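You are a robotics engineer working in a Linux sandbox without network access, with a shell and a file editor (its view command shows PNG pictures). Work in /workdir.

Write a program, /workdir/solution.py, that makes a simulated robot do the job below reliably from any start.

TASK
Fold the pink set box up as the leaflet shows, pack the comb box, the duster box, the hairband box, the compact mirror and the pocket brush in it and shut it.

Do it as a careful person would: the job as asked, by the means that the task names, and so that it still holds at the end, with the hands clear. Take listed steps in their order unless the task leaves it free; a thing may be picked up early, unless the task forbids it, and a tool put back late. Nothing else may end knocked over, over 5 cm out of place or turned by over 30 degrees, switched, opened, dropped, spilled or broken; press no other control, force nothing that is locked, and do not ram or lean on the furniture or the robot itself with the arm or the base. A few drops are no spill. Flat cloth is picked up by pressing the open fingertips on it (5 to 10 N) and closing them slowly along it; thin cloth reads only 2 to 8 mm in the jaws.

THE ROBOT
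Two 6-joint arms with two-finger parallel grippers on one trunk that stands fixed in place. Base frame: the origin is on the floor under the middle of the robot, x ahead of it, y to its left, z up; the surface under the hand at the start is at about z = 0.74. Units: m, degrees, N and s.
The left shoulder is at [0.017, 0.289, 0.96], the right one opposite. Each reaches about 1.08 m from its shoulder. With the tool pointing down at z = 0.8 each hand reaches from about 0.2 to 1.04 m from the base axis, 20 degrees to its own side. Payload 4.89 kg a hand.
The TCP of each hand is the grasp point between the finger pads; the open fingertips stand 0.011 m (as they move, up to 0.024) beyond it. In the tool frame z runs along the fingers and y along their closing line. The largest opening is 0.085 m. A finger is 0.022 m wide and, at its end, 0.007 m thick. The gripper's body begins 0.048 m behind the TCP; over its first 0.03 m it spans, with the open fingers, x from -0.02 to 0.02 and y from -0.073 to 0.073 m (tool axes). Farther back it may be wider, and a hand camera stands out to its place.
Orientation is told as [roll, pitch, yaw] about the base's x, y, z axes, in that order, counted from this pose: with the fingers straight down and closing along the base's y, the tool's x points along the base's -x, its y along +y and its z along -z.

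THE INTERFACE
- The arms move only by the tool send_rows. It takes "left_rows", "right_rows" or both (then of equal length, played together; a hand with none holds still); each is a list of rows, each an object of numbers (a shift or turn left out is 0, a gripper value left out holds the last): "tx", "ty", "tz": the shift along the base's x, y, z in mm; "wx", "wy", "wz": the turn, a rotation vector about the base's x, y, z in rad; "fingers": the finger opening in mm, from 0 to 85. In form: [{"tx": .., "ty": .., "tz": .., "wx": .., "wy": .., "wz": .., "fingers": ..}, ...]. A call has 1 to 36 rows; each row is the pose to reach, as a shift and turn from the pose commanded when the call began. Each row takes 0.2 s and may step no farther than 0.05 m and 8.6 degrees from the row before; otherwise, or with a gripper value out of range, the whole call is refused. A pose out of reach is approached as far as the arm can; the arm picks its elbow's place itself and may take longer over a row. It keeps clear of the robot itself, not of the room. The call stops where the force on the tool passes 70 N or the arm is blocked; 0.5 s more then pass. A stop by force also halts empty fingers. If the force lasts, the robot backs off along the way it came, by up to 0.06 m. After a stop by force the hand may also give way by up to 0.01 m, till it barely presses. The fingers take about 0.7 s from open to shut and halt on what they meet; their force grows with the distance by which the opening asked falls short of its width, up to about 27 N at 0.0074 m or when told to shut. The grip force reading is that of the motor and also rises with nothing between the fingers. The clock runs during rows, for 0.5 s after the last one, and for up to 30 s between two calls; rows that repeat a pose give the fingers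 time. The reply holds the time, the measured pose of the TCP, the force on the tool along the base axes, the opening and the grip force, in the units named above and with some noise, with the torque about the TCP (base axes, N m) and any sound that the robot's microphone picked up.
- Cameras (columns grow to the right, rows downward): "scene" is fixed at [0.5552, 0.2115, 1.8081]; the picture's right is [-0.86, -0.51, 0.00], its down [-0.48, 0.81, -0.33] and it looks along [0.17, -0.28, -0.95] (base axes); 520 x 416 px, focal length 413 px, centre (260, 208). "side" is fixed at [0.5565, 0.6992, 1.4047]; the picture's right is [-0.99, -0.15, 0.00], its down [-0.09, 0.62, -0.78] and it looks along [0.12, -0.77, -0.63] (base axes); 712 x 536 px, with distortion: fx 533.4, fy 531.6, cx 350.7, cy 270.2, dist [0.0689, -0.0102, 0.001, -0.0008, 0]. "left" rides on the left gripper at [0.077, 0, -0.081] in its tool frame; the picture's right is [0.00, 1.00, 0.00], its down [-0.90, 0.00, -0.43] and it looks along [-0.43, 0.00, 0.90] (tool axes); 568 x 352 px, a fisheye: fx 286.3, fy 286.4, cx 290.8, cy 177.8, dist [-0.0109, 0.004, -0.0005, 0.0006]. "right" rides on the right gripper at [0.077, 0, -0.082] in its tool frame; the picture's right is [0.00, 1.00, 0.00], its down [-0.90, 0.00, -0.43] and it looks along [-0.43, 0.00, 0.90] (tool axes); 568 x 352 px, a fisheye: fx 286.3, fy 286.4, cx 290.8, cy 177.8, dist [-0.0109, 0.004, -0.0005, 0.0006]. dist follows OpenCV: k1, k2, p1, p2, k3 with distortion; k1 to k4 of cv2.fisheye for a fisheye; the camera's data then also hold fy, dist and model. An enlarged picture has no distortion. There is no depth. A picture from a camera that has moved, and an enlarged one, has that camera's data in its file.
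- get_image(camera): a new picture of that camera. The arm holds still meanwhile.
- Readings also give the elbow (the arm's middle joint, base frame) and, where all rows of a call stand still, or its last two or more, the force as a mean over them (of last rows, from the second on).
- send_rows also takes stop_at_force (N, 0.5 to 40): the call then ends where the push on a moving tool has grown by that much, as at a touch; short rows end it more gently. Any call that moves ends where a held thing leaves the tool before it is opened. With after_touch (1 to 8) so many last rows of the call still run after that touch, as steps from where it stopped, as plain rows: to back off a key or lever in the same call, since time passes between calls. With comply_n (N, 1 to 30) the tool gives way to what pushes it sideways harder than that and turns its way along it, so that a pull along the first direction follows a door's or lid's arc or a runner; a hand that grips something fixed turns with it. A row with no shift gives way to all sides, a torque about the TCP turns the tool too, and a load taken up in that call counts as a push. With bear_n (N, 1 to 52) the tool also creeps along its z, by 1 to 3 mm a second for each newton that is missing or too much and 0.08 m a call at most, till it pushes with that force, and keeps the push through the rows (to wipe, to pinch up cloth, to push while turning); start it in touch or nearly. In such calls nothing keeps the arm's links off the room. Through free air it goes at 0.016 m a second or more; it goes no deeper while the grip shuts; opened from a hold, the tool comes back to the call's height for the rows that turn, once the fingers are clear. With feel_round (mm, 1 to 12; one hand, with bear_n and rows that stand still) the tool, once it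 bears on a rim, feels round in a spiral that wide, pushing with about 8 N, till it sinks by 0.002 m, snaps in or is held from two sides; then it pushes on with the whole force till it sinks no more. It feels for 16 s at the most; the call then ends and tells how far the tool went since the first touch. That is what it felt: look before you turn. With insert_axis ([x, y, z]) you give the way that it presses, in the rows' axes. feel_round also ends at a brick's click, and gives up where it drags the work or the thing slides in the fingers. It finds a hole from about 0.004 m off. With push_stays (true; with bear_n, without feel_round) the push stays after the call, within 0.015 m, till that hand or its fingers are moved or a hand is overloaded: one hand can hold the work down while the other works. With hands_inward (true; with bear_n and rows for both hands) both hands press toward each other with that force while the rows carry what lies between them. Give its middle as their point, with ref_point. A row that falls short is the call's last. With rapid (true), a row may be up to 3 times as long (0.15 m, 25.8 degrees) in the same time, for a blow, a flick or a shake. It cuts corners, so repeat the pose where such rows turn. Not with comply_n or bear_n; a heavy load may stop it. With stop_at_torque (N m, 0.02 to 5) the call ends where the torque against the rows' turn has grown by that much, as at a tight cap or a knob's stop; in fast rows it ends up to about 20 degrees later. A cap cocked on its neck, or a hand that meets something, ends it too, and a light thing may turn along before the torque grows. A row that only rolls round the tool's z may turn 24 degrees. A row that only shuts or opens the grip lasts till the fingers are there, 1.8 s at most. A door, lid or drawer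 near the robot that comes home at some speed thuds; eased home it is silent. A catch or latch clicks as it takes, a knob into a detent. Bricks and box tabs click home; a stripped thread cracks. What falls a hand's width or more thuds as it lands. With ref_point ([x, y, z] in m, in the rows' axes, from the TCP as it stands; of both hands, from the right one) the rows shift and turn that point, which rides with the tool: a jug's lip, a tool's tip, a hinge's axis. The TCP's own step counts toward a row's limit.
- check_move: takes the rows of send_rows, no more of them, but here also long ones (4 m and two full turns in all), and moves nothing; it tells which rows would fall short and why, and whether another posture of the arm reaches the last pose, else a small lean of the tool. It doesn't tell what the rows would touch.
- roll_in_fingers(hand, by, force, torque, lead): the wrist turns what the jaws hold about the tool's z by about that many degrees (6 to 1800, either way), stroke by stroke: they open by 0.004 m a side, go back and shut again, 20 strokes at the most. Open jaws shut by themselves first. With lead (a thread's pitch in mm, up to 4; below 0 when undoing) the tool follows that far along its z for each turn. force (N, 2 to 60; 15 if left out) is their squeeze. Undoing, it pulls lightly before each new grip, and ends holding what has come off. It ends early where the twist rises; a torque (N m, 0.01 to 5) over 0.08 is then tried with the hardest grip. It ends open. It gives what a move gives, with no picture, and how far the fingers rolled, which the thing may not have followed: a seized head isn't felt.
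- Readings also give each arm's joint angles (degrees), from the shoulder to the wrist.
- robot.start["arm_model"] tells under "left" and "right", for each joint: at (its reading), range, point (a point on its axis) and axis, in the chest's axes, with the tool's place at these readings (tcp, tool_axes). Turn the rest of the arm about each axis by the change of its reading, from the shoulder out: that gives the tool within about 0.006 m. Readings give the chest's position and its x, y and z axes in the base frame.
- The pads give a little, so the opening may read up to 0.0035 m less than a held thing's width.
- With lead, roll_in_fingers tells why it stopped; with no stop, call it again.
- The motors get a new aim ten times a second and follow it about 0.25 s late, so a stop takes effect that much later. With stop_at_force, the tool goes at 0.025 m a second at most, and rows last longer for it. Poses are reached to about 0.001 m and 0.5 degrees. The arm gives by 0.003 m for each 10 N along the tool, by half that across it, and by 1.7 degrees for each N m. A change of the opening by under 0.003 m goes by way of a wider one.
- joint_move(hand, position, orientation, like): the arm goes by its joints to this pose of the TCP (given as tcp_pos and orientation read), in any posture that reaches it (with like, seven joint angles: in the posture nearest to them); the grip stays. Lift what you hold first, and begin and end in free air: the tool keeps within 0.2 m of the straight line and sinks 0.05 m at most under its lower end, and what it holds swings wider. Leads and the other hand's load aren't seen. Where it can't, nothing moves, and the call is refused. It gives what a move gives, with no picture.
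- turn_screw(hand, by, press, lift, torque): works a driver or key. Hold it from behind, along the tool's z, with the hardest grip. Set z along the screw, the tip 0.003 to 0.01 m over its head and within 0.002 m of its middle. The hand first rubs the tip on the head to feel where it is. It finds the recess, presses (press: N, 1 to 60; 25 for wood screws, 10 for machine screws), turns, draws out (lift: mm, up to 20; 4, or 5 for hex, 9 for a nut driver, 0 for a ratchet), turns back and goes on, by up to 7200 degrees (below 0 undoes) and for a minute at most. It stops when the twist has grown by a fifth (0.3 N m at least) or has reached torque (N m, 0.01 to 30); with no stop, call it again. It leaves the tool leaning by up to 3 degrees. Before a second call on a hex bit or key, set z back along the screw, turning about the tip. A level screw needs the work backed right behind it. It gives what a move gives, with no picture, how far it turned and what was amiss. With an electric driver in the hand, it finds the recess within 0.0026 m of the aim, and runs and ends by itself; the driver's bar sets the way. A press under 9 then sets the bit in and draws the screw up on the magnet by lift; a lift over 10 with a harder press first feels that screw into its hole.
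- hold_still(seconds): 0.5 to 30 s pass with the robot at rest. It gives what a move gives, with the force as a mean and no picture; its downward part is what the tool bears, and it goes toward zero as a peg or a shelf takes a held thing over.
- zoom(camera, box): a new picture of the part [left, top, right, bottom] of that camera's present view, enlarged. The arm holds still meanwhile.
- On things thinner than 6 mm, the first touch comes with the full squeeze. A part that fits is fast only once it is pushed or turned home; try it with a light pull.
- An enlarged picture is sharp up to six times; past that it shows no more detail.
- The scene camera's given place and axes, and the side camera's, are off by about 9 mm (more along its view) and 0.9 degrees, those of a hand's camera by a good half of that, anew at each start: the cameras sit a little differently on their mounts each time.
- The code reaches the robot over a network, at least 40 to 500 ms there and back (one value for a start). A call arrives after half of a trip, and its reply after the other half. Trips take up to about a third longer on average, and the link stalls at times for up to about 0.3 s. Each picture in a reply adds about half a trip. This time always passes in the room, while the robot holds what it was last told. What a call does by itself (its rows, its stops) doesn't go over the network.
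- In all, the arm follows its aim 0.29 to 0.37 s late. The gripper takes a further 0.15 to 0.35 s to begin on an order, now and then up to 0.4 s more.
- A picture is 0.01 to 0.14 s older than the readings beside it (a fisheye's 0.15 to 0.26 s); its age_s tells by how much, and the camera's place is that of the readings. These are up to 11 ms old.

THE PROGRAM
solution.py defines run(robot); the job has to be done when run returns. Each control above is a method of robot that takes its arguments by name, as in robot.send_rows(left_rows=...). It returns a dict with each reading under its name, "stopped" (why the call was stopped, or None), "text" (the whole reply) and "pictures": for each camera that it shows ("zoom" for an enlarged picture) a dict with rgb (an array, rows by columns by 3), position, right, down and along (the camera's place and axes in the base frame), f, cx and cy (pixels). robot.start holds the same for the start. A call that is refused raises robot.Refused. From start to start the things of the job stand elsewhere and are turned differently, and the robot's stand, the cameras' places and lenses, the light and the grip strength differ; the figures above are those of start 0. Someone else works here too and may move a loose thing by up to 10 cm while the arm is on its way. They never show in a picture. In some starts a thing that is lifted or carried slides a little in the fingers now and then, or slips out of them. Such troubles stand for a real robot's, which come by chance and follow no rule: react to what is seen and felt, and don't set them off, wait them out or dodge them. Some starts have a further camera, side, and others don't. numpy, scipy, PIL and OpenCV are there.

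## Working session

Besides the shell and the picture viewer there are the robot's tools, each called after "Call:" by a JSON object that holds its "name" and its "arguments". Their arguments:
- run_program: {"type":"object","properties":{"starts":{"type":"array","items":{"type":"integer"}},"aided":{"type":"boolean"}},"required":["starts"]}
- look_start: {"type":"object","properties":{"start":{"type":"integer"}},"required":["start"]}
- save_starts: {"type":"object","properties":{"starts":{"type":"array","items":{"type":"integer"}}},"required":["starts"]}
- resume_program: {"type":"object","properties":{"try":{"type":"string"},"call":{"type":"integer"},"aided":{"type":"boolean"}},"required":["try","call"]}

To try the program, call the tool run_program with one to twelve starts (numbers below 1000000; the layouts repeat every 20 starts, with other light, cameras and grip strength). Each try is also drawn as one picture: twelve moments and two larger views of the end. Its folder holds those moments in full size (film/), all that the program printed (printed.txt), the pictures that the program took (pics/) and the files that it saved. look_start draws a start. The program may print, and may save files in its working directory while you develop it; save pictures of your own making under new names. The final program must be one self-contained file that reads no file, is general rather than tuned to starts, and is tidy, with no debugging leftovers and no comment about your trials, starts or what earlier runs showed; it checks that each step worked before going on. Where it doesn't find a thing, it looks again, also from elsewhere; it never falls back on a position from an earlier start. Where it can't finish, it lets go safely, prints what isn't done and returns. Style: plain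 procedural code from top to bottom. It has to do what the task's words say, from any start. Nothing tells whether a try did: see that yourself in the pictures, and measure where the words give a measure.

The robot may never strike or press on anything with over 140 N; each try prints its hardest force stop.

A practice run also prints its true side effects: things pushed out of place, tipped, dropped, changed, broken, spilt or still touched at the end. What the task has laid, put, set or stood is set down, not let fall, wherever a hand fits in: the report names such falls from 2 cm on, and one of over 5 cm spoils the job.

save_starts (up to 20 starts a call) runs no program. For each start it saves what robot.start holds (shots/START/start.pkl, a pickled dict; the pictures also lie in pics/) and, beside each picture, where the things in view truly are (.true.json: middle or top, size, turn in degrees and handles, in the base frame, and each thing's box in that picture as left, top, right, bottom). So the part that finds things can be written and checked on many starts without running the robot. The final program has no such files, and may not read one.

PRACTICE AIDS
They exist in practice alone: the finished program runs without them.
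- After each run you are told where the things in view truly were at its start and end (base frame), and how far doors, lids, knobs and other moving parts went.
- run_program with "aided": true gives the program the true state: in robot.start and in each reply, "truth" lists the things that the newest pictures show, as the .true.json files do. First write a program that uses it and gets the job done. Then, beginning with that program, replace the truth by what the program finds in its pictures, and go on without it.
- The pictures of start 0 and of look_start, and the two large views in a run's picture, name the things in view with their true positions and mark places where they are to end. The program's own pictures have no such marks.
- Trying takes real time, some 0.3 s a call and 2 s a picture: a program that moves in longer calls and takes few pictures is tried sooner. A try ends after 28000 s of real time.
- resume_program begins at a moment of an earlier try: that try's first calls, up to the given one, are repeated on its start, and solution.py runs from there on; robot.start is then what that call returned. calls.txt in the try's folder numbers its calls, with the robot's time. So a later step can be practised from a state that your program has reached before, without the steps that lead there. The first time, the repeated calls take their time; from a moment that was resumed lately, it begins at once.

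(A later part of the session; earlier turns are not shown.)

Call:
{"name": "run_program", "arguments": {"starts": [21,22,39,40,45,49,52,53,55,56,58,44], "aided": true}}

```text
start 21: the program ran to its end; ended at 634 s after 284 calls; force stops 1, the hardest at 70 N; side effects: none; picture: runs/042_start21/film.png
truly, at the start (base frame, m): pink set box middle [0.612, -0.014, 0.741], turned 177.0 degrees; comb box middle [0.514, -0.47, 0.748], turned -163.0 degrees; pink set box inside top [0.612, -0.016, 0.742], turned 177.0 degrees; duster box middle [0.833, -0.181, 0.753], turned 12.0 degrees; hairband box middle [0.549, -0.372, 0.752], turned 141.0 degrees; compact mirror middle [0.539, 0.407, 0.748], turned 50.0 degrees; pocket brush middle [0.712, 0.349, 0.752], turned -75.0 degrees; pink set box lid flap middle [0.594, -0.335, 0.741], turned to -0.0 degrees (shut 90.0, open 0.0); pink set box left lid wing middle [0.722, -0.242, 0.741], turned to 0.0 degrees (shut 90.0, open 0.0); pink set box lid middle [0.599, -0.232, 0.741], turned to -0.0 degrees (shut 90.0, open 0.0); pink set box inner wall middle [0.621, 0.152, 0.741], turned to -0.0 degrees (shut 90.0, open 0.0); pink set box wall top middle [0.62, 0.125, 0.741], turned to -0.0 degrees (shut 90.0, open 0.0); pink set box left back ear middle [0.737, -0.132, 0.741], turned to 0.0 degrees (shut 90.0, open 0.0); pink set box front wall middle [0.618, 0.096, 0.741], turned to -0.0 degrees (shut 90.0, open 0.0); pink set box right front ear middle [0.486, 0.104, 0.741], turned to -0.0 degrees (shut 90.0, open 0.0); pink set box right lid wing middle [0.476, -0.228, 0.741], turned to 0.0 degrees (shut 90.0, open 0.0)
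truly, at the end (base frame, m): pink set box middle [0.58, -0.05, 0.741], turned -155.0 degrees; comb box middle [0.571, -0.117, 0.75], turned -156.0 degrees; pink set box inside top [0.581, -0.051, 0.742], turned -155.0 degrees; duster box middle [0.521, -0.023, 0.755], turned 25.0 degrees; hairband box middle [0.605, 0.008, 0.753], turned -65.0 degrees; compact mirror middle [0.633, -0.051, 0.75], turned -13.0 degrees; pocket brush middle [0.551, -0.066, 0.754], turned 24.0 degrees
truly, parts that move: pink set box lid flap turns from 90 (shut) to 0 (open) degrees: -0 at the start, -0 to 115.1 on the way, 85.9 at the end; pink set box left lid wing turns from 90 (shut) to 0 (open) degrees: 0 at the start, 0 to 159.5 on the way, 91.6 at the end; pink set box lid turns from 90 (shut) to 0 (open) degrees: -0 at the start, -0.3 to 94.1 on the way, 94.1 at the end; pink set box inner wall turns from 90 (shut) to 0 (open) degrees: -0 at the start, -0 to 140.3 on the way, 93.1 at the end; pink set box wall top turns from 90 (shut) to 0 (open) degrees: -0 at the start, -0 to 87.2 on the way, 86.1 at the end; pink set box left back ear turns from 90 (shut) to 0 (open) degrees: 0 at the start, -33.2 to 163.8 on the way, 90.2 at the end; pink set box front wall turns from 90 (shut) to 0 (open) degrees: -0 at the start, -0 to 90.7 on the way, 89.5 at the end; pink set box right front ear turns from 90 (shut) to 0 (open) degrees: -0 at the start, -27.7 to 93 on the way, 89.6 at the end
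Trying to fold the near front ear: stopped in row 27 (right hand): the force on the tool passed its limit at 70 N (the readings are from after the stop); the commanded pose is now the measured one
Trying to pack the duster box: the fingers meet something above the duster box
The box is folded, packed and shut.

start 22: the program ran to its end; ended at 562 s after 261 calls; force stops 0; side effects: none; picture: runs/042_start22/film.png
truly, at the start (base frame, m): pink set box middle [0.545, -0.058, 0.741], turned 171.0 degrees; comb box middle [0.464, -0.305, 0.75], turned 27.0 degrees; pink set box inside top [0.544, -0.059, 0.742], turned 171.0 degrees; duster box middle [0.616, -0.368, 0.755], turned 150.0 degrees; hairband box middle [0.711, -0.495, 0.751], turned 52.0 degrees; compact mirror middle [0.488, 0.253, 0.748], turned 101.0 degrees; pocket brush middle [0.747, 0.332, 0.752], turned 139.0 degrees; pink set box inner wall middle [0.571, 0.107, 0.741], turned to 0.0 degrees (shut 90.0, open 0.0); pink set box wall top middle [0.566, 0.08, 0.741], turned to 0.0 degrees (shut 90.0, open 0.0); pink set box front wall middle [0.562, 0.052, 0.741], turned to -0.0 degrees (shut 90.0, open 0.0); pink set box left front ear middle [0.692, 0.032, 0.741], turned to 0.0 degrees (shut 90.0, open 0.0); pink set box lid flap middle [0.494, -0.374, 0.741], turned to 0.0 degrees (shut 90.0, open 0.0); pink set box left lid wing middle [0.632, -0.296, 0.741], turned to -0.0 degrees (shut 90.0, open 0.0); pink set box right front ear middle [0.432, 0.073, 0.741], turned to -0.0 degrees (shut 90.0, open 0.0); pink set box lid middle [0.511, -0.273, 0.741], turned to -0.0 degrees (shut 90.0, open 0.0); pink set box left side middle [0.675, -0.078, 0.741], turned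 to 0.0 degrees (shut 90.0, open 0.0)
truly, at the end (base frame, m): pink set box middle [0.555, -0.055, 0.741], turned 171.0 degrees; comb box middle [0.518, -0.106, 0.75], turned -9.0 degrees; pink set box inside top [0.555, -0.056, 0.742], turned 171.0 degrees; duster box middle [0.519, -0.002, 0.755], turned 169.0 degrees; hairband box middle [0.606, -0.018, 0.753], turned 82.0 degrees; compact mirror middle [0.599, -0.085, 0.75], turned 25.0 degrees; pocket brush middle [0.517, -0.053, 0.754], turned 170.0 degrees; gift tray middle [0.63, 0.845, 0.751], turned -90.0 degrees; folded blue t-shirt middle [0.666, 0.845, 0.774], turned -89.0 degrees; folded pink t-shirt middle [0.668, 0.841, 0.754], turned -91.0 degrees
truly, parts that move: pink set box inner wall turns from 90 (shut) to 0 (open) degrees: 0 at the start, 0 to 137.6 on the way, 93.4 at the end; pink set box wall top turns from 90 (shut) to 0 (open) degrees: 0 at the start, 0 to 88.1 on the way, 85.8 at the end; pink set box front wall turns from 90 (shut) to 0 (open) degrees: -0 at the start, -0 to 90.6 on the way, 89.5 at the end; pink set box left front ear turns from 90 (shut) to 0 (open) degrees: 0 at the start, -27.7 to 159 on the way, 89.6 at the end; pink set box lid flap turns from 90 (shut) to 0 (open) degrees: 0 at the start, 0 to 108.4 on the way, 85.6 at the end; pink set box left lid wing turns from 90 (shut) to 0 (open) degrees: -0 at the start, -0 to 162.7 on the way, 93.5 at the end; pink set box right front ear turns from 90 (shut) to 0 (open) degrees: -0 at the start, -32 to 155.5 on the way, 89.6 at the end; pink set box lid turns from 90 (shut) to 0 (open) degrees: -0 at the start, -0.9 to 94.3 on the way, 94.3 at the end
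Trying to pack the pocket brush: it slipped out of the fingers
The box is folded, packed and shut.

start 39: the program ran to its end; ended at 543 s after 245 calls; force stops 0; side effects: none; picture: runs/042_start39/film.png
truly, at the start (base frame, m): pink set box middle [0.637, -0.007, 0.741], turned 161.0 degrees; comb box middle [0.483, -0.323, 0.75], turned 76.0 degrees; pink set box inside top [0.637, -0.008, 0.742], turned 161.0 degrees; duster box middle [0.861, -0.296, 0.753], turned -124.0 degrees; hairband box middle [0.686, -0.383, 0.751], turned 170.0 degrees; compact mirror middle [0.614, 0.354, 0.748], turned -129.0 degrees; pocket brush middle [0.834, 0.357, 0.752], turned 129.0 degrees; pink set box left lid wing middle [0.682, -0.256, 0.741], turned to 0.0 degrees (shut 90.0, open 0.0); pink set box lid flap middle [0.534, -0.311, 0.741], turned to -0.0 degrees (shut 90.0, open 0.0); pink set box lid middle [0.567, -0.213, 0.741], turned to -0.0 degrees (shut 90.0, open 0.0); pink set box left back ear middle [0.726, -0.154, 0.741], turned to 0.0 degrees (shut 90.0, open 0.0); pink set box inner wall middle [0.691, 0.151, 0.741], turned to -0.0 degrees (shut 90.0, open 0.0); pink set box right front ear middle [0.549, 0.141, 0.741], turned to -0.0 degrees (shut 90.0, open 0.0); pink set box wall top middle [0.682, 0.125, 0.741], turned to -0.0 degrees (shut 90.0, open 0.0); pink set box front wall middle [0.673, 0.098, 0.741], turned to -0.0 degrees (shut 90.0, open 0.0); pink set box back wall middle [0.602, -0.112, 0.741], turned to -0.0 degrees (shut 90.0, open 0.0)
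truly, at the end (base frame, m): pink set box middle [0.593, -0.003, 0.741], turned 166.0 degrees; comb box middle [0.548, -0.051, 0.75], turned -12.0 degrees; pink set box inside top [0.593, -0.004, 0.742], turned 166.0 degrees; hairband box middle [0.649, 0.027, 0.753], turned -104.0 degrees; compact mirror middle [0.634, -0.034, 0.75], turned 133.0 degrees; pocket brush middle [0.558, 0.001, 0.754], turned 165.0 degrees
truly, parts that move: pink set box left lid wing turns from 90 (shut) to 0 (open) degrees: 0 at the start, 0 to 160.8 on the way, 92.4 at the end; pink set box lid flap turns from 90 (shut) to 0 (open) degrees: -0 at the start, -0 to 114.7 on the way, 85.6 at the end; pink set box lid turns from 90 (shut) to 0 (open) degrees: -0 at the start, -0.9 to 94.3 on the way, 94.3 at the end; pink set box left back ear turns from 90 (shut) to 0 (open) degrees: 0 at the start, -33.2 to 159.7 on the way, 89.5 at the end; pink set box inner wall turns from 90 (shut) to 0 (open) degrees: -0 at the start, -0 to 137.7 on the way, 93.3 at the end; pink set box right front ear turns from 90 (shut) to 0 (open) degrees: -0 at the start, -27.7 to 156.6 on the way, 89.6 at the end; pink set box wall top turns from 90 (shut) to 0 (open) degrees: -0 at the start, -0 to 88.2 on the way, 85.9 at the end; pink set box front wall turns from 90 (shut) to 0 (open) degrees: -0 at the start, -0 to 90.6 on the way, 89.5 at the end
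The box is folded, packed and shut.

start 40: the program ran to its end; ended at 576 s after 254 calls; force stops 0; side effects: none; picture: runs/042_start40/film.png
truly, at the start (base frame, m): pink set box middle [0.71, -0.004, 0.741], turned 152.0 degrees; comb box middle [0.833, -0.538, 0.748], turned 132.0 degrees; pink set box inside top [0.709, -0.006, 0.742], turned 152.0 degrees; duster box middle [0.82, -0.245, 0.753], turned 156.0 degrees; hairband box middle [0.901, -0.348, 0.751], turned -68.0 degrees; compact mirror middle [0.793, 0.283, 0.748], turned 17.0 degrees; pocket brush middle [0.649, 0.297, 0.752], turned -66.0 degrees; pink set box right front ear middle [0.646, 0.156, 0.741], turned to -0.0 degrees (shut 90.0, open 0.0); pink set box inner wall middle [0.789, 0.143, 0.741], turned to -0.0 degrees (shut 90.0, open 0.0); pink set box left lid wing middle [0.715, -0.258, 0.741], turned to 0.0 degrees (shut 90.0, open 0.0); pink set box wall top middle [0.775, 0.118, 0.741], turned to -0.0 degrees (shut 90.0, open 0.0); pink set box lid flap middle [0.559, -0.288, 0.741], turned to 0.0 degrees (shut 90.0, open 0.0); pink set box front wall middle [0.762, 0.093, 0.741], turned to -0.0 degrees (shut 90.0, open 0.0); pink set box right side middle [0.593, 0.058, 0.741], turned to 0.0 degrees (shut 90.0, open 0.0); pink set box lid middle [0.608, -0.197, 0.741], turned to 0.0 degrees (shut 90.0, open 0.0); pink set box left back ear middle [0.775, -0.163, 0.741], turned to 0.0 degrees (shut 90.0, open 0.0)
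truly, at the end (base frame, m): pink set box middle [0.691, 0.002, 0.741], turned -179.0 degrees; comb box middle [0.66, -0.057, 0.75], turned 180.0 degrees; pink set box inside top [0.691, 0.001, 0.742], turned -179.0 degrees; duster box middle [0.65, 0.052, 0.755], turned -177.0 degrees; hairband box middle [0.736, 0.046, 0.753], turned 91.0 degrees; compact mirror middle [0.742, -0.019, 0.75], turned -60.0 degrees; pocket brush middle [0.654, -0.002, 0.754], turned 1.0 degrees
truly, parts that move: pink set box right front ear turns from 90 (shut) to 0 (open) degrees: -0 at the start, -30.8 to 156 on the way, 89.6 at the end; pink set box inner wall turns from 90 (shut) to 0 (open) degrees: -0 at the start, -0 to 138.6 on the way, 94.5 at the end; pink set box left lid wing turns from 90 (shut) to 0 (open) degrees: 0 at the start, 0 to 162.4 on the way, 93.3 at the end; pink set box wall top turns from 90 (shut) to 0 (open) degrees: -0 at the start, -0 to 88.1 on the way, 84.7 at the end; pink set box lid flap turns from 90 (shut) to 0 (open) degrees: 0 at the start, 0 to 107.5 on the way, 85.7 at the end; pink set box front wall turns from 90 (shut) to 0 (open) degrees: -0 at the start, -0 to 90.6 on the way, 89.5 at the end; pink set box right side turns from 90 (shut) to 0 (open) degrees: 0 at the start, 0 to 150.8 on the way, 89.9 at the end; pink set box lid turns from 90 (shut) to 0 (open) degrees: 0 at the start, -0.3 to 94.2 on the way, 94.2 at the end
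Trying to pack the pocket brush: it slipped out of the fingers
The box is folded, packed and shut.

start 45: the program ran to its end; ended at 624 s after 256 calls; force stops 0; side effects: none; picture: runs/042_start45/film.png
truly, at the start (base frame, m): pink set box middle [0.707, -0.225, 0.741], turned 23.0 degrees; comb box middle [0.566, -0.499, 0.748], turned 85.0 degrees; pink set box inside top [0.707, -0.224, 0.742], turned 23.0 degrees; duster box middle [0.877, -0.53, 0.753], turned -7.0 degrees; hairband box middle [0.766, -0.58, 0.751], turned -56.0 degrees; compact mirror middle [0.747, 0.208, 0.748], turned 167.0 degrees; pocket brush middle [0.628, 0.245, 0.752], turned 135.0 degrees; pink set box lid middle [0.621, -0.025, 0.741], turned to 0.0 degrees (shut 90.0, open 0.0); pink set box right lid wing middle [0.733, 0.027, 0.741], turned to 0.0 degrees (shut 90.0, open 0.0); pink set box lid flap middle [0.58, 0.069, 0.741], turned to 0.0 degrees (shut 90.0, open 0.0); pink set box back wall middle [0.663, -0.123, 0.741], turned to -0.0 degrees (shut 90.0, open 0.0); pink set box left front ear middle [0.63, -0.38, 0.741], turned to -0.0 degrees (shut 90.0, open 0.0); pink set box right back ear middle [0.785, -0.072, 0.741], turned to 0.0 degrees (shut 90.0, open 0.0); pink set box left lid wing middle [0.507, -0.07, 0.741], turned to 0.0 degrees (shut 90.0, open 0.0); pink set box left back ear middle [0.543, -0.176, 0.741], turned to 0.0 degrees (shut 90.0, open 0.0); pink set box left side middle [0.586, -0.277, 0.741], turned to 0.0 degrees (shut 90.0, open 0.0)
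truly, at the end (base frame, m): pink set box middle [0.644, -0.169, 0.741], turned 14.0 degrees; comb box middle [0.601, -0.122, 0.75], turned -165.0 degrees; pink set box inside top [0.644, -0.168, 0.742], turned 14.0 degrees; duster box middle [0.615, -0.226, 0.755], turned 15.0 degrees; hairband box middle [0.698, -0.196, 0.753], turned 105.0 degrees; compact mirror middle [0.684, -0.133, 0.75], turned 109.0 degrees; pocket brush middle [0.6, -0.177, 0.754], turned -166.0 degrees
truly, parts that move: pink set box lid turns from 90 (shut) to 0 (open) degrees: 0 at the start, -0.2 to 94.3 on the way, 94.3 at the end; pink set box right lid wing turns from 90 (shut) to 0 (open) degrees: 0 at the start, 0 to 162.8 on the way, 93.9 at the end; pink set box lid flap turns from 90 (shut) to 0 (open) degrees: 0 at the start, 0 to 110.9 on the way, 85.6 at the end; pink set box back wall turns from 90 (shut) to 0 (open) degrees: -0 at the start, -0.1 to 90.5 on the way, 87.9 at the end; pink set box left front ear turns from 90 (shut) to 0 (open) degrees: -0 at the start, -35.2 to 157.2 on the way, 89.6 at the end; pink set box right back ear turns from 90 (shut) to 0 (open) degrees: 0 at the start, -27.7 to 159.3 on the way, 89.8 at the end; pink set box left lid wing turns from 90 (shut) to 0 (open) degrees: 0 at the start, -0.2 to 161.3 on the way, 93 at the end; pink set box left back ear turns from 90 (shut) to 0 (open) degrees: 0 at the start, -35.1 to 161.3 on the way, 90.6 at the end
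Trying to fold the first side wall: the near wall stands at only 10 degrees
The box is folded, packed and shut.

start 49: the program ran to its end; ended at 698 s after 309 calls; force stops 0; side effects: none; picture: runs/042_start49/film.png
truly, at the start (base frame, m): pink set box middle [0.782, 0.119, 0.741], turned 167.0 degrees; comb box middle [1.037, -0.342, 0.748], turned -105.0 degrees; pink set box inside top [0.782, 0.117, 0.742], turned 167.0 degrees; duster box middle [0.95, -0.202, 0.753], turned 164.0 degrees; hairband box middle [0.621, -0.302, 0.751], turned 60.0 degrees; compact mirror middle [0.615, 0.435, 0.748], turned -168.0 degrees; pocket brush middle [0.763, 0.447, 0.752], turned 124.0 degrees; pink set box lid flap middle [0.711, -0.194, 0.741], turned to 0.0 degrees (shut 90.0, open 0.0); pink set box right front ear middle [0.679, 0.257, 0.741], turned to -0.0 degrees (shut 90.0, open 0.0); pink set box right lid wing middle [0.613, -0.07, 0.741], turned to 0.0 degrees (shut 90.0, open 0.0); pink set box right side middle [0.654, 0.148, 0.741], turned to 0.0 degrees (shut 90.0, open 0.0); pink set box front wall middle [0.807, 0.227, 0.741], turned to -0.0 degrees (shut 90.0, open 0.0); pink set box wall top middle [0.813, 0.254, 0.741], turned to -0.0 degrees (shut 90.0, open 0.0); pink set box inner wall middle [0.819, 0.281, 0.741], turned to -0.0 degrees (shut 90.0, open 0.0); pink set box lid middle [0.734, -0.094, 0.741], turned to 0.0 degrees (shut 90.0, open 0.0); pink set box right back ear middle [0.629, 0.041, 0.741], turned to 0.0 degrees (shut 90.0, open 0.0)
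truly, at the end (base frame, m): pink set box middle [0.693, 0.116, 0.741], turned 168.0 degrees; comb box middle [0.652, 0.068, 0.75], turned 169.0 degrees; pink set box inside top [0.693, 0.115, 0.742], turned 168.0 degrees; duster box middle [0.663, 0.173, 0.755], turned 166.0 degrees; hairband box middle [0.745, 0.148, 0.753], turned 79.0 degrees; compact mirror middle [0.737, 0.084, 0.75], turned 90.0 degrees; pocket brush middle [0.655, 0.121, 0.754], turned 166.0 degrees
truly, parts that move: pink set box lid flap turns from 90 (shut) to 0 (open) degrees: 0 at the start, 0 to 110.2 on the way, 85.6 at the end; pink set box right front ear turns from 90 (shut) to 0 (open) degrees: -0 at the start, -27.7 to 155.4 on the way, 89.6 at the end; pink set box right lid wing turns from 90 (shut) to 0 (open) degrees: 0 at the start, -0.4 to 158.1 on the way, 91 at the end; pink set box right side turns from 90 (shut) to 0 (open) degrees: 0 at the start, 0 to 149.1 on the way, 89.8 at the end; pink set box front wall turns from 90 (shut) to 0 (open) degrees: -0 at the start, -0 to 90.6 on the way, 89.5 at the end; pink set box wall top turns from 90 (shut) to 0 (open) degrees: -0 at the start, -0.5 to 88.1 on the way, 86.2 at the end; pink set box inner wall turns from 90 (shut) to 0 (open) degrees: -0 at the start, -0 to 140.2 on the way, 93 at the end; pink set box lid turns from 90 (shut) to 0 (open) degrees: 0 at the start, -1 to 94.3 on the way, 94.3 at the end
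Trying to fold and latch the front wall: the inner wall is not behind the fingers
Trying to fold and latch the front wall: the inner wall is not behind the fingers
The box is folded, packed and shut.

start 52: the program ran to its end; ended at 700 s after 292 calls; force stops 0; side effects: none; picture: runs/042_start52/film.png
truly, at the start (base frame, m): pink set box middle [0.742, 0.052, 0.741], turned 167.0 degrees; comb box middle [0.876, -0.542, 0.748], turned -168.0 degrees; pink set box inside top [0.742, 0.051, 0.742], turned 167.0 degrees; duster box middle [0.914, -0.385, 0.753], turned -134.0 degrees; hairband box middle [0.78, -0.394, 0.751], turned -1.0 degrees; compact mirror middle [0.623, 0.284, 0.748], turned 164.0 degrees; pocket brush middle [0.761, 0.41, 0.752], turned 176.0 degrees; pink set box right front ear middle [0.639, 0.191, 0.741], turned to -0.0 degrees (shut 90.0, open 0.0); pink set box inner wall middle [0.78, 0.215, 0.741], turned to -0.0 degrees (shut 90.0, open 0.0); pink set box wall top middle [0.774, 0.188, 0.741], turned to -0.0 degrees (shut 90.0, open 0.0); pink set box front wall middle [0.767, 0.16, 0.741], turned to -0.0 degrees (shut 90.0, open 0.0); pink set box right side middle [0.613, 0.082, 0.741], turned to 0.0 degrees (shut 90.0, open 0.0); pink set box lid flap middle [0.669, -0.26, 0.741], turned to 0.0 degrees (shut 90.0, open 0.0); pink set box left front ear middle [0.896, 0.131, 0.741], turned to -0.0 degrees (shut 90.0, open 0.0); pink set box lid middle [0.693, -0.16, 0.741], turned to 0.0 degrees (shut 90.0, open 0.0); pink set box right lid wing middle [0.572, -0.135, 0.741], turned to 0.0 degrees (shut 90.0, open 0.0)
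truly, at the end (base frame, m): pink set box middle [0.694, 0.076, 0.741], turned 172.0 degrees; comb box middle [0.657, 0.025, 0.75], turned 172.0 degrees; pink set box inside top [0.693, 0.075, 0.742], turned 172.0 degrees; duster box middle [0.661, 0.133, 0.755], turned 168.0 degrees; hairband box middle [0.743, 0.111, 0.753], turned 82.0 degrees; compact mirror middle [0.74, 0.048, 0.75], turned 71.0 degrees; pocket brush middle [0.659, 0.078, 0.754], turned 169.0 degrees
truly, parts that move: pink set box right front ear turns from 90 (shut) to 0 (open) degrees: -0 at the start, -24.2 to 153.6 on the way, 89.6 at the end; pink set box inner wall turns from 90 (shut) to 0 (open) degrees: -0 at the start, -0 to 134.6 on the way, 94.3 at the end; pink set box wall top turns from 90 (shut) to 0 (open) degrees: -0 at the start, -0 to 88.2 on the way, 85.5 at the end; pink set box front wall turns from 90 (shut) to 0 (open) degrees: -0 at the start, -0 to 90.6 on the way, 89.5 at the end; pink set box right side turns from 90 (shut) to 0 (open) degrees: 0 at the start, 0 to 147.7 on the way, 90.3 at the end; pink set box lid flap turns from 90 (shut) to 0 (open) degrees: 0 at the start, 0 to 98.7 on the way, 85.1 at the end; pink set box left front ear turns from 90 (shut) to 0 (open) degrees: -0 at the start, -27.9 to 155.8 on the way, 89.6 at the end; pink set box lid turns from 90 (shut) to 0 (open) degrees: 0 at the start, -0.1 to 94.1 on the way, 94.1 at the end
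Trying to raise the lid: the back wall did not stay up
Trying to raise the lid: the back wall did not stay up
Trying to raise the lid: the box is not where it was
The box is folded, packed and shut.

start 53: the program ran to its end; ended at 567 s after 239 calls; force stops 0; side effects: none; picture: runs/042_start53/film.png
truly, at the start (base frame, m): pink set box middle [0.645, 0.051, 0.741], turned 155.0 degrees; comb box middle [0.604, -0.418, 0.748], turned -58.0 degrees; pink set box inside top [0.645, 0.05, 0.742], turned 155.0 degrees; duster box middle [0.776, -0.229, 0.753], turned 15.0 degrees; hairband box middle [0.781, -0.34, 0.751], turned -4.0 degrees; compact mirror middle [0.55, 0.295, 0.748], turned -37.0 degrees; pocket brush middle [0.932, 0.34, 0.752], turned -95.0 degrees; pink set box right side middle [0.526, 0.107, 0.741], turned to 0.0 degrees (shut 90.0, open 0.0); pink set box right front ear middle [0.574, 0.208, 0.741], turned to -0.0 degrees (shut 90.0, open 0.0); pink set box left lid wing middle [0.662, -0.202, 0.741], turned to 0.0 degrees (shut 90.0, open 0.0); pink set box front wall middle [0.693, 0.151, 0.741], turned to -0.0 degrees (shut 90.0, open 0.0); pink set box right back ear middle [0.479, 0.008, 0.741], turned to 0.0 degrees (shut 90.0, open 0.0); pink set box wall top middle [0.705, 0.176, 0.741], turned to -0.0 degrees (shut 90.0, open 0.0); pink set box lid flap middle [0.508, -0.239, 0.741], turned to 0.0 degrees (shut 90.0, open 0.0); pink set box inner wall middle [0.717, 0.202, 0.741], turned to -0.0 degrees (shut 90.0, open 0.0); pink set box lid middle [0.552, -0.146, 0.741], turned to 0.0 degrees (shut 90.0, open 0.0)
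truly, at the end (base frame, m): pink set box middle [0.642, 0.057, 0.741], turned 165.0 degrees; comb box middle [0.594, 0.009, 0.75], turned -16.0 degrees; pink set box inside top [0.641, 0.055, 0.742], turned 165.0 degrees; duster box middle [0.614, 0.115, 0.755], turned -11.0 degrees; hairband box middle [0.697, 0.083, 0.753], turned 76.0 degrees; compact mirror middle [0.686, 0.024, 0.75], turned -127.0 degrees; pocket brush middle [0.606, 0.063, 0.754], turned -16.0 degrees
truly, parts that move: pink set box right side turns from 90 (shut) to 0 (open) degrees: 0 at the start, 0 to 149.8 on the way, 90.2 at the end; pink set box right front ear turns from 90 (shut) to 0 (open) degrees: -0 at the start, -27.7 to 155 on the way, 89.6 at the end; pink set box left lid wing turns from 90 (shut) to 0 (open) degrees: 0 at the start, 0 to 162.5 on the way, 93.4 at the end; pink set box front wall turns from 90 (shut) to 0 (open) degrees: -0 at the start, -0 to 90.6 on the way, 89.5 at the end; pink set box right back ear turns from 90 (shut) to 0 (open) degrees: 0 at the start, -27.7 to 159 on the way, 90.2 at the end; pink set box wall top turns from 90 (shut) to 0 (open) degrees: -0 at the start, -0 to 88.2 on the way, 83.7 at the end; pink set box lid flap turns from 90 (shut) to 0 (open) degrees: 0 at the start, 0 to 108.6 on the way, 85.6 at the end; pink set box inner wall turns from 90 (shut) to 0 (open) degrees: -0 at the start, -0 to 138.2 on the way, 95.4 at the end
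The box is folded, packed and shut.

start 55: the program ran to its end; ended at 556 s after 242 calls; force stops 0; side effects: none; picture: runs/042_start55/film.png
truly, at the start (base frame, m): pink set box middle [0.581, 0.011, 0.741], turned 144.0 degrees; comb box middle [0.768, -0.41, 0.748], turned 101.0 degrees; pink set box inside top [0.581, 0.01, 0.742], turned 144.0 degrees; duster box middle [0.753, -0.292, 0.753], turned -162.0 degrees; hairband box middle [0.622, -0.313, 0.751], turned 128.0 degrees; compact mirror middle [0.576, 0.384, 0.748], turned -52.0 degrees; pocket brush middle [0.832, 0.325, 0.752], turned 1.0 degrees; pink set box left lid wing middle [0.549, -0.24, 0.741], turned to 0.0 degrees (shut 90.0, open 0.0); pink set box left back ear middle [0.622, -0.155, 0.741], turned to 0.0 degrees (shut 90.0, open 0.0); pink set box lid middle [0.452, -0.164, 0.741], turned to -0.0 degrees (shut 90.0, open 0.0); pink set box back wall middle [0.516, -0.078, 0.741], turned to -0.0 degrees (shut 90.0, open 0.0); pink set box left side middle [0.688, -0.067, 0.741], turned to 0.0 degrees (shut 90.0, open 0.0); pink set box right front ear middle [0.542, 0.179, 0.741], turned to -0.0 degrees (shut 90.0, open 0.0); pink set box lid flap middle [0.391, -0.247, 0.741], turned to 0.0 degrees (shut 90.0, open 0.0); pink set box right side middle [0.475, 0.09, 0.741], turned to 0.0 degrees (shut 90.0, open 0.0); pink set box right lid wing middle [0.351, -0.094, 0.741], turned to 0.0 degrees (shut 90.0, open 0.0)
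truly, at the end (base frame, m): pink set box middle [0.589, 0.014, 0.741], turned 165.0 degrees; comb box middle [0.541, -0.031, 0.75], turned 165.0 degrees; pink set box inside top [0.589, 0.013, 0.742], turned 165.0 degrees; duster box middle [0.558, 0.072, 0.755], turned 167.0 degrees; hairband box middle [0.643, 0.04, 0.753], turned -105.0 degrees; compact mirror middle [0.63, -0.021, 0.75], turned -153.0 degrees; pocket brush middle [0.553, 0.021, 0.754], turned -16.0 degrees
truly, parts that move: pink set box left lid wing turns from 90 (shut) to 0 (open) degrees: 0 at the start, 0 to 161.4 on the way, 92.7 at the end; pink set box left back ear turns from 90 (shut) to 0 (open) degrees: 0 at the start, -27.7 to 161 on the way, 90 at the end; pink set box lid turns from 90 (shut) to 0 (open) degrees: -0 at the start, -0.9 to 94.3 on the way, 94.3 at the end; pink set box back wall turns from 90 (shut) to 0 (open) degrees: -0 at the start, -0.4 to 90.5 on the way, 87.8 at the end; pink set box left side turns from 90 (shut) to 0 (open) degrees: 0 at the start, 0 to 149.3 on the way, 89.5 at the end; pink set box right front ear turns from 90 (shut) to 0 (open) degrees: -0 at the start, -27.7 to 155.2 on the way, 89.6 at the end; pink set box lid flap turns from 90 (shut) to 0 (open) degrees: 0 at the start, 0 to 110.6 on the way, 85 at the end; pink set box right side turns from 90 (shut) to 0 (open) degrees: 0 at the start, 0 to 149.8 on the way, 90 at the end
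The box is folded, packed and shut.

start 56: the program ran to its end; ended at 611 s after 288 calls; force stops 0; side effects: none; picture: runs/042_start56/film.png
truly, at the start (base frame, m): pink set box middle [0.634, -0.065, 0.741], turned -175.0 degrees; comb box middle [0.731, -0.533, 0.748], turned 85.0 degrees; pink set box inside top [0.634, -0.066, 0.742], turned -175.0 degrees; duster box middle [0.648, -0.425, 0.754], turned 139.0 degrees; hairband box middle [0.574, -0.57, 0.751], turned 66.0 degrees; compact mirror middle [0.495, 0.179, 0.748], turned 168.0 degrees; pocket brush middle [0.697, 0.249, 0.752], turned -88.0 degrees; pink set box inner wall middle [0.621, 0.102, 0.741], turned to -0.0 degrees (shut 90.0, open 0.0); pink set box wall top middle [0.623, 0.074, 0.741], turned to -0.0 degrees (shut 90.0, open 0.0); pink set box right front ear middle [0.494, 0.036, 0.741], turned to -0.0 degrees (shut 90.0, open 0.0); pink set box front wall middle [0.625, 0.046, 0.741], turned to -0.0 degrees (shut 90.0, open 0.0); pink set box right lid wing middle [0.53, -0.295, 0.741], turned to 0.0 degrees (shut 90.0, open 0.0); pink set box lid flap middle [0.66, -0.384, 0.741], turned to -0.0 degrees (shut 90.0, open 0.0); pink set box lid middle [0.652, -0.282, 0.741], turned to -0.0 degrees (shut 90.0, open 0.0); pink set box right side middle [0.503, -0.075, 0.741], turned to 0.0 degrees (shut 90.0, open 0.0); pink set box right back ear middle [0.512, -0.185, 0.741], turned to 0.0 degrees (shut 90.0, open 0.0)
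truly, at the end (base frame, m): pink set box middle [0.608, -0.052, 0.741], turned -170.0 degrees; comb box middle [0.587, -0.113, 0.75], turned -170.0 degrees; pink set box inside top [0.608, -0.053, 0.742], turned -170.0 degrees; duster box middle [0.558, -0.012, 0.755], turned -169.0 degrees; hairband box middle [0.648, -0.004, 0.753], turned 100.0 degrees; compact mirror middle [0.662, -0.066, 0.75], turned 115.0 degrees; pocket brush middle [0.574, -0.062, 0.754], turned 9.0 degrees
truly, parts that move: pink set box inner wall turns from 90 (shut) to 0 (open) degrees: -0 at the start, -0 to 138.9 on the way, 94.1 at the end; pink set box wall top turns from 90 (shut) to 0 (open) degrees: -0 at the start, -0 to 88.2 on the way, 85.1 at the end; pink set box right front ear turns from 90 (shut) to 0 (open) degrees: -0 at the start, -27.7 to 155.6 on the way, 89.6 at the end; pink set box front wall turns from 90 (shut) to 0 (open) degrees: -0 at the start, -0 to 90.6 on the way, 89.5 at the end; pink set box right lid wing turns from 90 (shut) to 0 (open) degrees: 0 at the start, 0 to 159.6 on the way, 91.4 at the end; pink set box lid flap turns from 90 (shut) to 0 (open) degrees: -0 at the start, -0 to 102.5 on the way, 85.6 at the end; pink set box lid turns from 90 (shut) to 0 (open) degrees: -0 at the start, -0.9 to 94.3 on the way, 94.3 at the end; pink set box right side turns from 90 (shut) to 0 (open) degrees: 0 at the start, 0 to 149.7 on the way, 90.2 at the end
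Trying to pack the comb box: the fingers meet something above the comb box
Trying to raise the lid: the back wall did not stay up
Trying to raise the lid: the box is not where it was
The box is folded, packed and shut.

start 58: the program ran to its end; ended at 590 s after 257 calls; force stops 0; side effects: none; picture: runs/042_start58/film.png
truly, at the start (base frame, m): pink set box middle [0.688, -0.038, 0.741], turned 151.0 degrees; comb box middle [0.838, -0.48, 0.748], turned -79.0 degrees; pink set box inside top [0.688, -0.039, 0.742], turned 151.0 degrees; duster box middle [0.816, -0.305, 0.753], turned -139.0 degrees; hairband box middle [0.671, -0.452, 0.751], turned 178.0 degrees; compact mirror middle [0.56, 0.369, 0.748], turned -96.0 degrees; pocket brush middle [0.706, 0.383, 0.752], turned -67.0 degrees; pink set box right front ear middle [0.627, 0.124, 0.741], turned to -0.0 degrees (shut 90.0, open 0.0); pink set box lid flap middle [0.532, -0.318, 0.741], turned to 0.0 degrees (shut 90.0, open 0.0); pink set box right side middle [0.573, 0.026, 0.741], turned to 0.0 degrees (shut 90.0, open 0.0); pink set box lid middle [0.582, -0.228, 0.741], turned to 0.0 degrees (shut 90.0, open 0.0); pink set box right lid wing middle [0.473, -0.171, 0.741], turned to 0.0 degrees (shut 90.0, open 0.0); pink set box left lid wing middle [0.688, -0.291, 0.741], turned to 0.0 degrees (shut 90.0, open 0.0); pink set box front wall middle [0.742, 0.059, 0.741], turned to -0.0 degrees (shut 90.0, open 0.0); pink set box wall top middle [0.756, 0.084, 0.741], turned to -0.0 degrees (shut 90.0, open 0.0); pink set box right back ear middle [0.52, -0.07, 0.741], turned to 0.0 degrees (shut 90.0, open 0.0)
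truly, at the end (base frame, m): pink set box middle [0.673, -0.023, 0.741], turned 178.0 degrees; comb box middle [0.641, -0.08, 0.75], turned -4.0 degrees; pink set box inside top [0.673, -0.024, 0.742], turned 178.0 degrees; duster box middle [0.635, 0.025, 0.755], turned 179.0 degrees; hairband box middle [0.722, 0.017, 0.753], turned -92.0 degrees; compact mirror middle [0.721, -0.049, 0.75], turned -171.0 degrees; pocket brush middle [0.637, -0.026, 0.754], turned -2.0 degrees
truly, parts that move: pink set box right front ear turns from 90 (shut) to 0 (open) degrees: -0 at the start, -33.3 to 154 on the way, 89.6 at the end; pink set box lid flap turns from 90 (shut) to 0 (open) degrees: 0 at the start, 0 to 112.1 on the way, 85.6 at the end; pink set box right side turns from 90 (shut) to 0 (open) degrees: 0 at the start, 0 to 151.2 on the way, 89.5 at the end; pink set box lid turns from 90 (shut) to 0 (open) degrees: 0 at the start, -0.3 to 94.3 on the way, 94.3 at the end; pink set box right lid wing turns from 90 (shut) to 0 (open) degrees: 0 at the start, 0 to 160.3 on the way, 91.8 at the end; pink set box left lid wing turns from 90 (shut) to 0 (open) degrees: 0 at the start, 0 to 161.1 on the way, 92.3 at the end; pink set box front wall turns from 90 (shut) to 0 (open) degrees: -0 at the start, -0 to 90.6 on the way, 89.5 at the end; pink set box wall top turns from 90 (shut) to 0 (open) degrees: -0 at the start, -0 to 88.1 on the way, 85.7 at the end
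Trying to fold the first side wall: the near wall stands at only 8 degrees
The box is folded, packed and shut.

start 44: the program ran to its end; ended at 608 s after 239 calls; force stops 0; side effects: none; picture: runs/042_start44/film.png
truly, at the start (base frame, m): pink set box middle [0.636, -0.21, 0.741], turned 10.0 degrees; comb box middle [0.667, -0.562, 0.748], turned -31.0 degrees; pink set box inside top [0.636, -0.209, 0.742], turned 10.0 degrees; duster box middle [0.737, -0.457, 0.753], turned -18.0 degrees; hairband box middle [0.576, -0.483, 0.751], turned 5.0 degrees; compact mirror middle [0.693, 0.347, 0.748], turned -156.0 degrees; pocket brush middle [0.637, 0.248, 0.752], turned -168.0 degrees; pink set box lid flap middle [0.58, 0.106, 0.741], turned to 0.0 degrees (shut 90.0, open 0.0); pink set box lid middle [0.598, 0.004, 0.741], turned to 0.0 degrees (shut 90.0, open 0.0); pink set box left lid wing middle [0.476, -0.013, 0.741], turned to 0.0 degrees (shut 90.0, open 0.0); pink set box left front ear middle [0.525, -0.343, 0.741], turned to -0.0 degrees (shut 90.0, open 0.0); pink set box right lid wing middle [0.719, 0.029, 0.741], turned to 0.0 degrees (shut 90.0, open 0.0); pink set box inner wall middle [0.665, -0.374, 0.741], turned to -0.0 degrees (shut 90.0, open 0.0); pink set box back wall middle [0.617, -0.101, 0.741], turned to -0.0 degrees (shut 90.0, open 0.0); pink set box wall top middle [0.66, -0.347, 0.741], turned to -0.0 degrees (shut 90.0, open 0.0); pink set box front wall middle [0.655, -0.319, 0.741], turned to -0.0 degrees (shut 90.0, open 0.0)
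truly, at the end (base frame, m): pink set box middle [0.615, -0.194, 0.741], turned 9.0 degrees; comb box middle [0.576, -0.142, 0.75], turned 9.0 degrees; pink set box inside top [0.614, -0.193, 0.742], turned 9.0 degrees; duster box middle [0.581, -0.251, 0.755], turned 15.0 degrees; hairband box middle [0.669, -0.229, 0.753], turned 99.0 degrees; compact mirror middle [0.66, -0.162, 0.75], turned 132.0 degrees; pocket brush middle [0.572, -0.199, 0.754], turned -172.0 degrees; gift tray middle [0.63, 0.745, 0.751], turned -90.0 degrees; folded blue t-shirt middle [0.666, 0.745, 0.774], turned -89.0 degrees; folded pink t-shirt middle [0.668, 0.741, 0.754], turned -91.0 degrees
truly, parts that move: pink set box lid flap turns from 90 (shut) to 0 (open) degrees: 0 at the start, 0 to 108 on the way, 85.6 at the end; pink set box lid turns from 90 (shut) to 0 (open) degrees: 0 at the start, -0.9 to 94.3 on the way, 94.3 at the end; pink set box left lid wing turns from 90 (shut) to 0 (open) degrees: 0 at the start, 0 to 160.5 on the way, 92.7 at the end; pink set box left front ear turns from 90 (shut) to 0 (open) degrees: -0 at the start, -27.9 to 155.8 on the way, 89.6 at the end; pink set box right lid wing turns from 90 (shut) to 0 (open) degrees: 0 at the start, 0 to 161.7 on the way, 93.3 at the end; pink set box inner wall turns from 90 (shut) to 0 (open) degrees: -0 at the start, -0 to 137.8 on the way, 93.4 at the end; pink set box back wall turns from 90 (shut) to 0 (open) degrees: -0 at the start, -0.1 to 90.5 on the way, 87.8 at the end; pink set box wall top turns from 90 (shut) to 0 (open) degrees: -0 at the start, -0 to 88.1 on the way, 85.8 at the end
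The box is folded, packed and shut.
```

```bash
cd /workdir; f(){ echo "== $1"; grep -v "pic scene\|> search" runs/042_start$1/log.txt | grep -B$3 -A${4:-0} "PRINT Trying to $2" | cut -c1-170; }; f 21 "fold the near" 8; f 45 "fold the first" 14; f 58 "fold the first" 14; f 49 "fold and" 13
```

```text
== 21
[63] overfold t=148.1 F(5,-1,5) B(-6,1,22) Ffe=-33 Fs=151 Fbe=-33
[64] overfold t=149.6 B(-5,1,22) Ffe=-14 Fs=89 Fbe=-14
[65] look t=153.7 B(-5,1,22) 
[66] look pic left 
   > box True sup=0.92 [573. -15. -78.] err=(0.9,1.3,-0.12)
   > seen far wall=90
   > box True sup=0.92 [573. -15. -78.] err=(0.7,1.3,-0.17) far wall=87 far front ear=-12 far back ear=-12
[67] swing_ear t=160.0 B(-2,-2,4) stopped in row 27 (right hand): the force on the tool passed its limit at 70 N (the readin Nfe=92 Ns=93
PRINT Trying to fold the near front ear: stopped in row 27 (right hand): the force on the tool passed its limit at 70 N (the readings are from after the stop); the comman
== 45
[37] look t=77.6 
[38] look pic right 
   > box True sup=0.99 [ 707. -225.  113.] err=(-0.4,0.1,0.16)
[39] hold t=84.4 B(-3,4,16) 
[40] catch_edge t=88.9 B(-3,4,17) 
[41] catch_edge t=91.6 B(-2,4,17) F(-7,-1,2) 
[42] overfold t=95.4 B(0,2,16) Ns=10
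[43] overfold t=102.1 B(-0,1,16) 
[44] overfold t=103.9 B(1,1,17) 
[45] look t=108.0 B(-0,1,16) 
[46] look pic right 
   > box True sup=0.65 [ 709. -224.  114.] err=(0.1,0.4,0.06)
   > seen near wall=15
   > box True sup=0.99 [ 710. -224.  114.] err=(0.1,0.4,0.05) near wall=10 near front ear=-2 near back ear=-5
PRINT Trying to fold the first side wall: the near wall stands at only 10 degrees
== 58
[37] look t=73.0 
[38] look pic left 
   > box True sup=0.98 [ 688.  -39. -119.] err=(0.3,1.3,-0.01)
[39] hold t=78.7 B(-3,0,14) 
[40] catch_edge t=83.0 B(-3,1,15) 
[41] catch_edge t=85.6 B(-2,0,15) 
[42] overfold t=89.3 B(1,1,15) Ns=7
[43] overfold t=95.9 B(1,1,14) 
[44] overfold t=97.4 B(1,1,14) 
[45] look t=101.4 B(1,1,14) 
[46] look pic left 
   > box True sup=0.62 [ 690.  -41. -120.] err=(0.5,1.1,0.11)
   > seen near wall=10
   > box True sup=0.98 [ 690.  -41. -120.] err=(0.5,1.2,0.15) near wall=8 near front ear=-1 near back ear=1
PRINT Trying to fold the first side wall: the near wall stands at only 8 degrees
== 49
[103] look t=244.7 B(-1,1,16) 
[104] look pic left 
   > box True sup=0.96 [ 687.  111. -102.] err=(-0.6,-1.4,-0.15) far wall=87
   > seen far front ear=90
[105] catch_edge t=247.8 B(-1,-1,16) 
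[106] catch_edge t=250.4 F(0,-6,1) B(-2,-1,16) 
[107] roll_front_wall t=254.4 B(-1,1,17) fw=2 iw=42
[108] roll_front_wall t=255.8 B(-1,1,16) 
[109] roll_front_wall t=257.0 B(-1,0,15) 
[110] roll_front_wall t=258.2 B(-1,3,16) 
[111] roll_front_wall t=259.6 B(-1,1,16) 
[112] roll_front_wall t=260.8 B(-1,2,16) 
[113] roll_front_wall t=262.0 B(-1,0,16) 
PRINT Trying to fold and latch the front wall: the inner wall is not behind the fingers
--
[121] look t=277.0 
[122] look pic left 
   > box True sup=0.91 [ 687.  111. -102.] err=(-0.4,-1.4,-0.12)
[123] hold t=283.2 B(-4,2,17) 
[124] catch_edge t=286.0 B(-5,1,18) 
[125] catch_edge t=288.6 B(-4,1,17) 
[126] roll_front_wall t=292.6 B(-4,1,16) fw=16
[127] roll_front_wall t=294.0 B(-3,1,17) 
[128] roll_front_wall t=295.4 B(-4,2,18) 
[129] roll_front_wall t=296.6 B(-4,1,17) 
[130] roll_front_wall t=298.0 B(-3,1,17) 
[131] roll_front_wall t=299.2 B(-4,2,17) 
[132] roll_front_wall t=300.4 B(-3,1,17) 
PRINT Trying to fold and latch the front wall: the inner wall is not behind the fingers
```

```bash
cd /workdir && for s in 52 56; do echo "== $s"; grep -v "pic scene\|> search" runs/042_start$s/log.txt | sed -n '/steady_box/,$p' | grep -v "park\|let_go\|withdraw" | head -48 | cut -c1-130; done
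```

```text
== 52
[213] steady_box t=515.9 
[214] steady_box t=518.5 
[215] steady_box t=520.4 w=1.9 
[216] raise_lid t=524.6 
[217] raise_lid t=526.8 w=2.2 flap=79
[218] raise_lid t=529.7 w=2.2 flap=40 lid=21
[219] raise_lid t=534.5 
[220] raise_lid t=536.4 F(-0,-3,-1) w=2.2 flap=58 lid=10
[221] raise_lid t=538.7 flap=56 lid=6
[222] raise_lid t=542.9 bw=18
[223] raise_lid pic right 
   > seen back wall=0 lid=30
PRINT Trying to raise the lid: the back wall did not stay up
   > box True sup=0.58 [692.  79. -98.] err=(-1.0,-2.4,0.05)
   > revised {'base': 0, 'front wall': 90, 'wall top': 90, 'inner wall': 90, 'back wall': 0, 'lid': 30, 'flap': 40, 'far wall': 89
   > box True sup=0.75 [692.  79. -98.] err=(-1.1,-2.5,0.05)
[231] look t=556.8 
[232] look pic right 
   > box True sup=0.50 [694.  73. -98.] err=(1.1,2.8,0.37)
[233] steady_box t=561.6 
[234] steady_box t=564.3 
[235] steady_box t=566.4 w=2.1 
[236] raise_lid t=570.5 
[237] raise_lid t=572.9 w=2.1 flap=69
[238] raise_lid t=576.0 B(-0,-1,-3) w=2.1 flap=40 lid=14
[239] raise_lid t=580.8 F(-0,1,3) B(-0,-1,-3) 
[240] raise_lid t=582.7 F(-1,3,1) B(-0,-3,-1) w=2.1 flap=58 lid=5
[241] raise_lid t=584.6 flap=56
[242] raise_lid t=588.7 bw=22
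[243] raise_lid pic right 
   > seen back wall=0 lid=36
PRINT Trying to raise the lid: the back wall did not stay up
   > box True sup=0.71 [695.  79. -98.] err=(-0.8,-2.6,0.12)
   > revised {'base': 0, 'front wall': 90, 'wall top': 90, 'inner wall': 90, 'back wall': 0, 'lid': 36, 'flap': 30, 'far wall': 89
   > box True sup=0.77 [695.  79. -98.] err=(-0.7,-2.6,0.13)
[251] look t=602.3 
[252] look pic right 
   > box False sup=0.41 [695.  79. -98.] err=(-0.6,-2.4,0.05)
PRINT Trying to raise the lid: the box is not where it was
   > box True sup=0.77 [695.  79. -98.] err=(-0.7,-2.6,0.14)
   > revised {'base': 0, 'front wall': 90, 'wall top': 90, 'inner wall': 90, 'back wall': 0, 'lid': 36, 'flap': 30, 'far wall': 89
   > box True sup=0.77 [695.  79. -98.] err=(-0.7,-2.6,0.15)
[260] look t=615.5 
[261] look pic right 
   > box True sup=0.54 [695.  84. -98.] err=(-1.3,-7.4,0.12)
[262] steady_box t=620.4 
[263] steady_box t=622.9 
[264] steady_box t=624.8 w=2.1 
== 56
[229] steady_box t=487.0 
[230] steady_box t=489.2 
[231] steady_box t=490.9 w=2.2 
[232] raise_lid t=494.8 
[233] raise_lid t=496.8 w=1.6 flap=80
[234] raise_lid t=499.4 w=1.6 flap=42 lid=10
[235] raise_lid t=504.0 
[236] raise_lid t=505.7 F(-0,-0,3) B(-1,-3,-1) w=1.6 flap=60 lid=0
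[237] raise_lid t=507.9 
[238] raise_lid t=511.8 bw=23
[239] raise_lid pic right 
   > seen back wall=0 lid=30
PRINT Trying to raise the lid: the back wall did not stay up
   > box True sup=0.60 [605. -55. -80.] err=(-0.2,3.1,-0.31)
   > revised {'base': 0, 'front wall': 90, 'wall top': 90, 'inner wall': 90, 'back wall': 0, 'lid': 30, 'flap': 40, 'far wall': 90
   > box True sup=0.62 [605. -53. -80.] err=(-0.2,0.7,-0.34)
[247] look t=524.0 
[248] look pic right 
   > box False sup=0.48 [605. -53. -80.] err=(0.2,0.4,0.06)
PRINT Trying to raise the lid: the box is not where it was
   > box True sup=0.60 [605. -53. -80.] err=(-0.2,0.7,-0.35)
   > revised {'base': 0, 'front wall': 90, 'wall top': 90, 'inner wall': 90, 'back wall': 0, 'lid': 30, 'flap': 40, 'far wall': 90
   > box True sup=0.61 [605. -53. -80.] err=(-0.2,0.7,-0.35)
[256] look t=535.1 
[257] look pic right 
   > box True sup=0.53 [607. -47. -81.] err=(2.7,-4.8,-0.13)
[258] steady_box t=539.9 
[259] steady_box t=542.1 
[260] steady_box t=543.8 w=2.0 iw=94
[261] raise_lid t=547.6 
[262] raise_lid t=549.3 F(-2,-4,1) B(2,7,3) w=2.5 flap=75
[263] raise_lid t=552.1 F(-1,-3,-0) B(2,2,4) w=2.0 flap=39 lid=24
[264] raise_lid t=556.7 F(-2,-3,0) B(2,2,4) lid=26
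[265] raise_lid t=558.4 F(-1,-4,1) B(1,4,2) w=2.0 flap=55
[266] raise_lid t=560.2 flap=58 lid=9
[267] raise_lid t=564.1 bw=15
[268] raise_lid pic right 
   > seen back wall=21 lid=0
[269] shut_lid t=566.6 
[270] shut_lid t=567.5 
[271] shut_lid t=572.8 lid=24
[272] shut_lid t=574.2 
[273] shut_lid t=576.3 bw=88
[274] shut_lid t=578.5 lid=66 bw=90
[275] shut_lid t=580.0 flap=61
[276] shut_lid t=581.4 flap=98 lid=73
[277] shut_lid t=582.5 flap=93 lid=83
[278] shut_lid t=583.5 lid=87 bw=87
```

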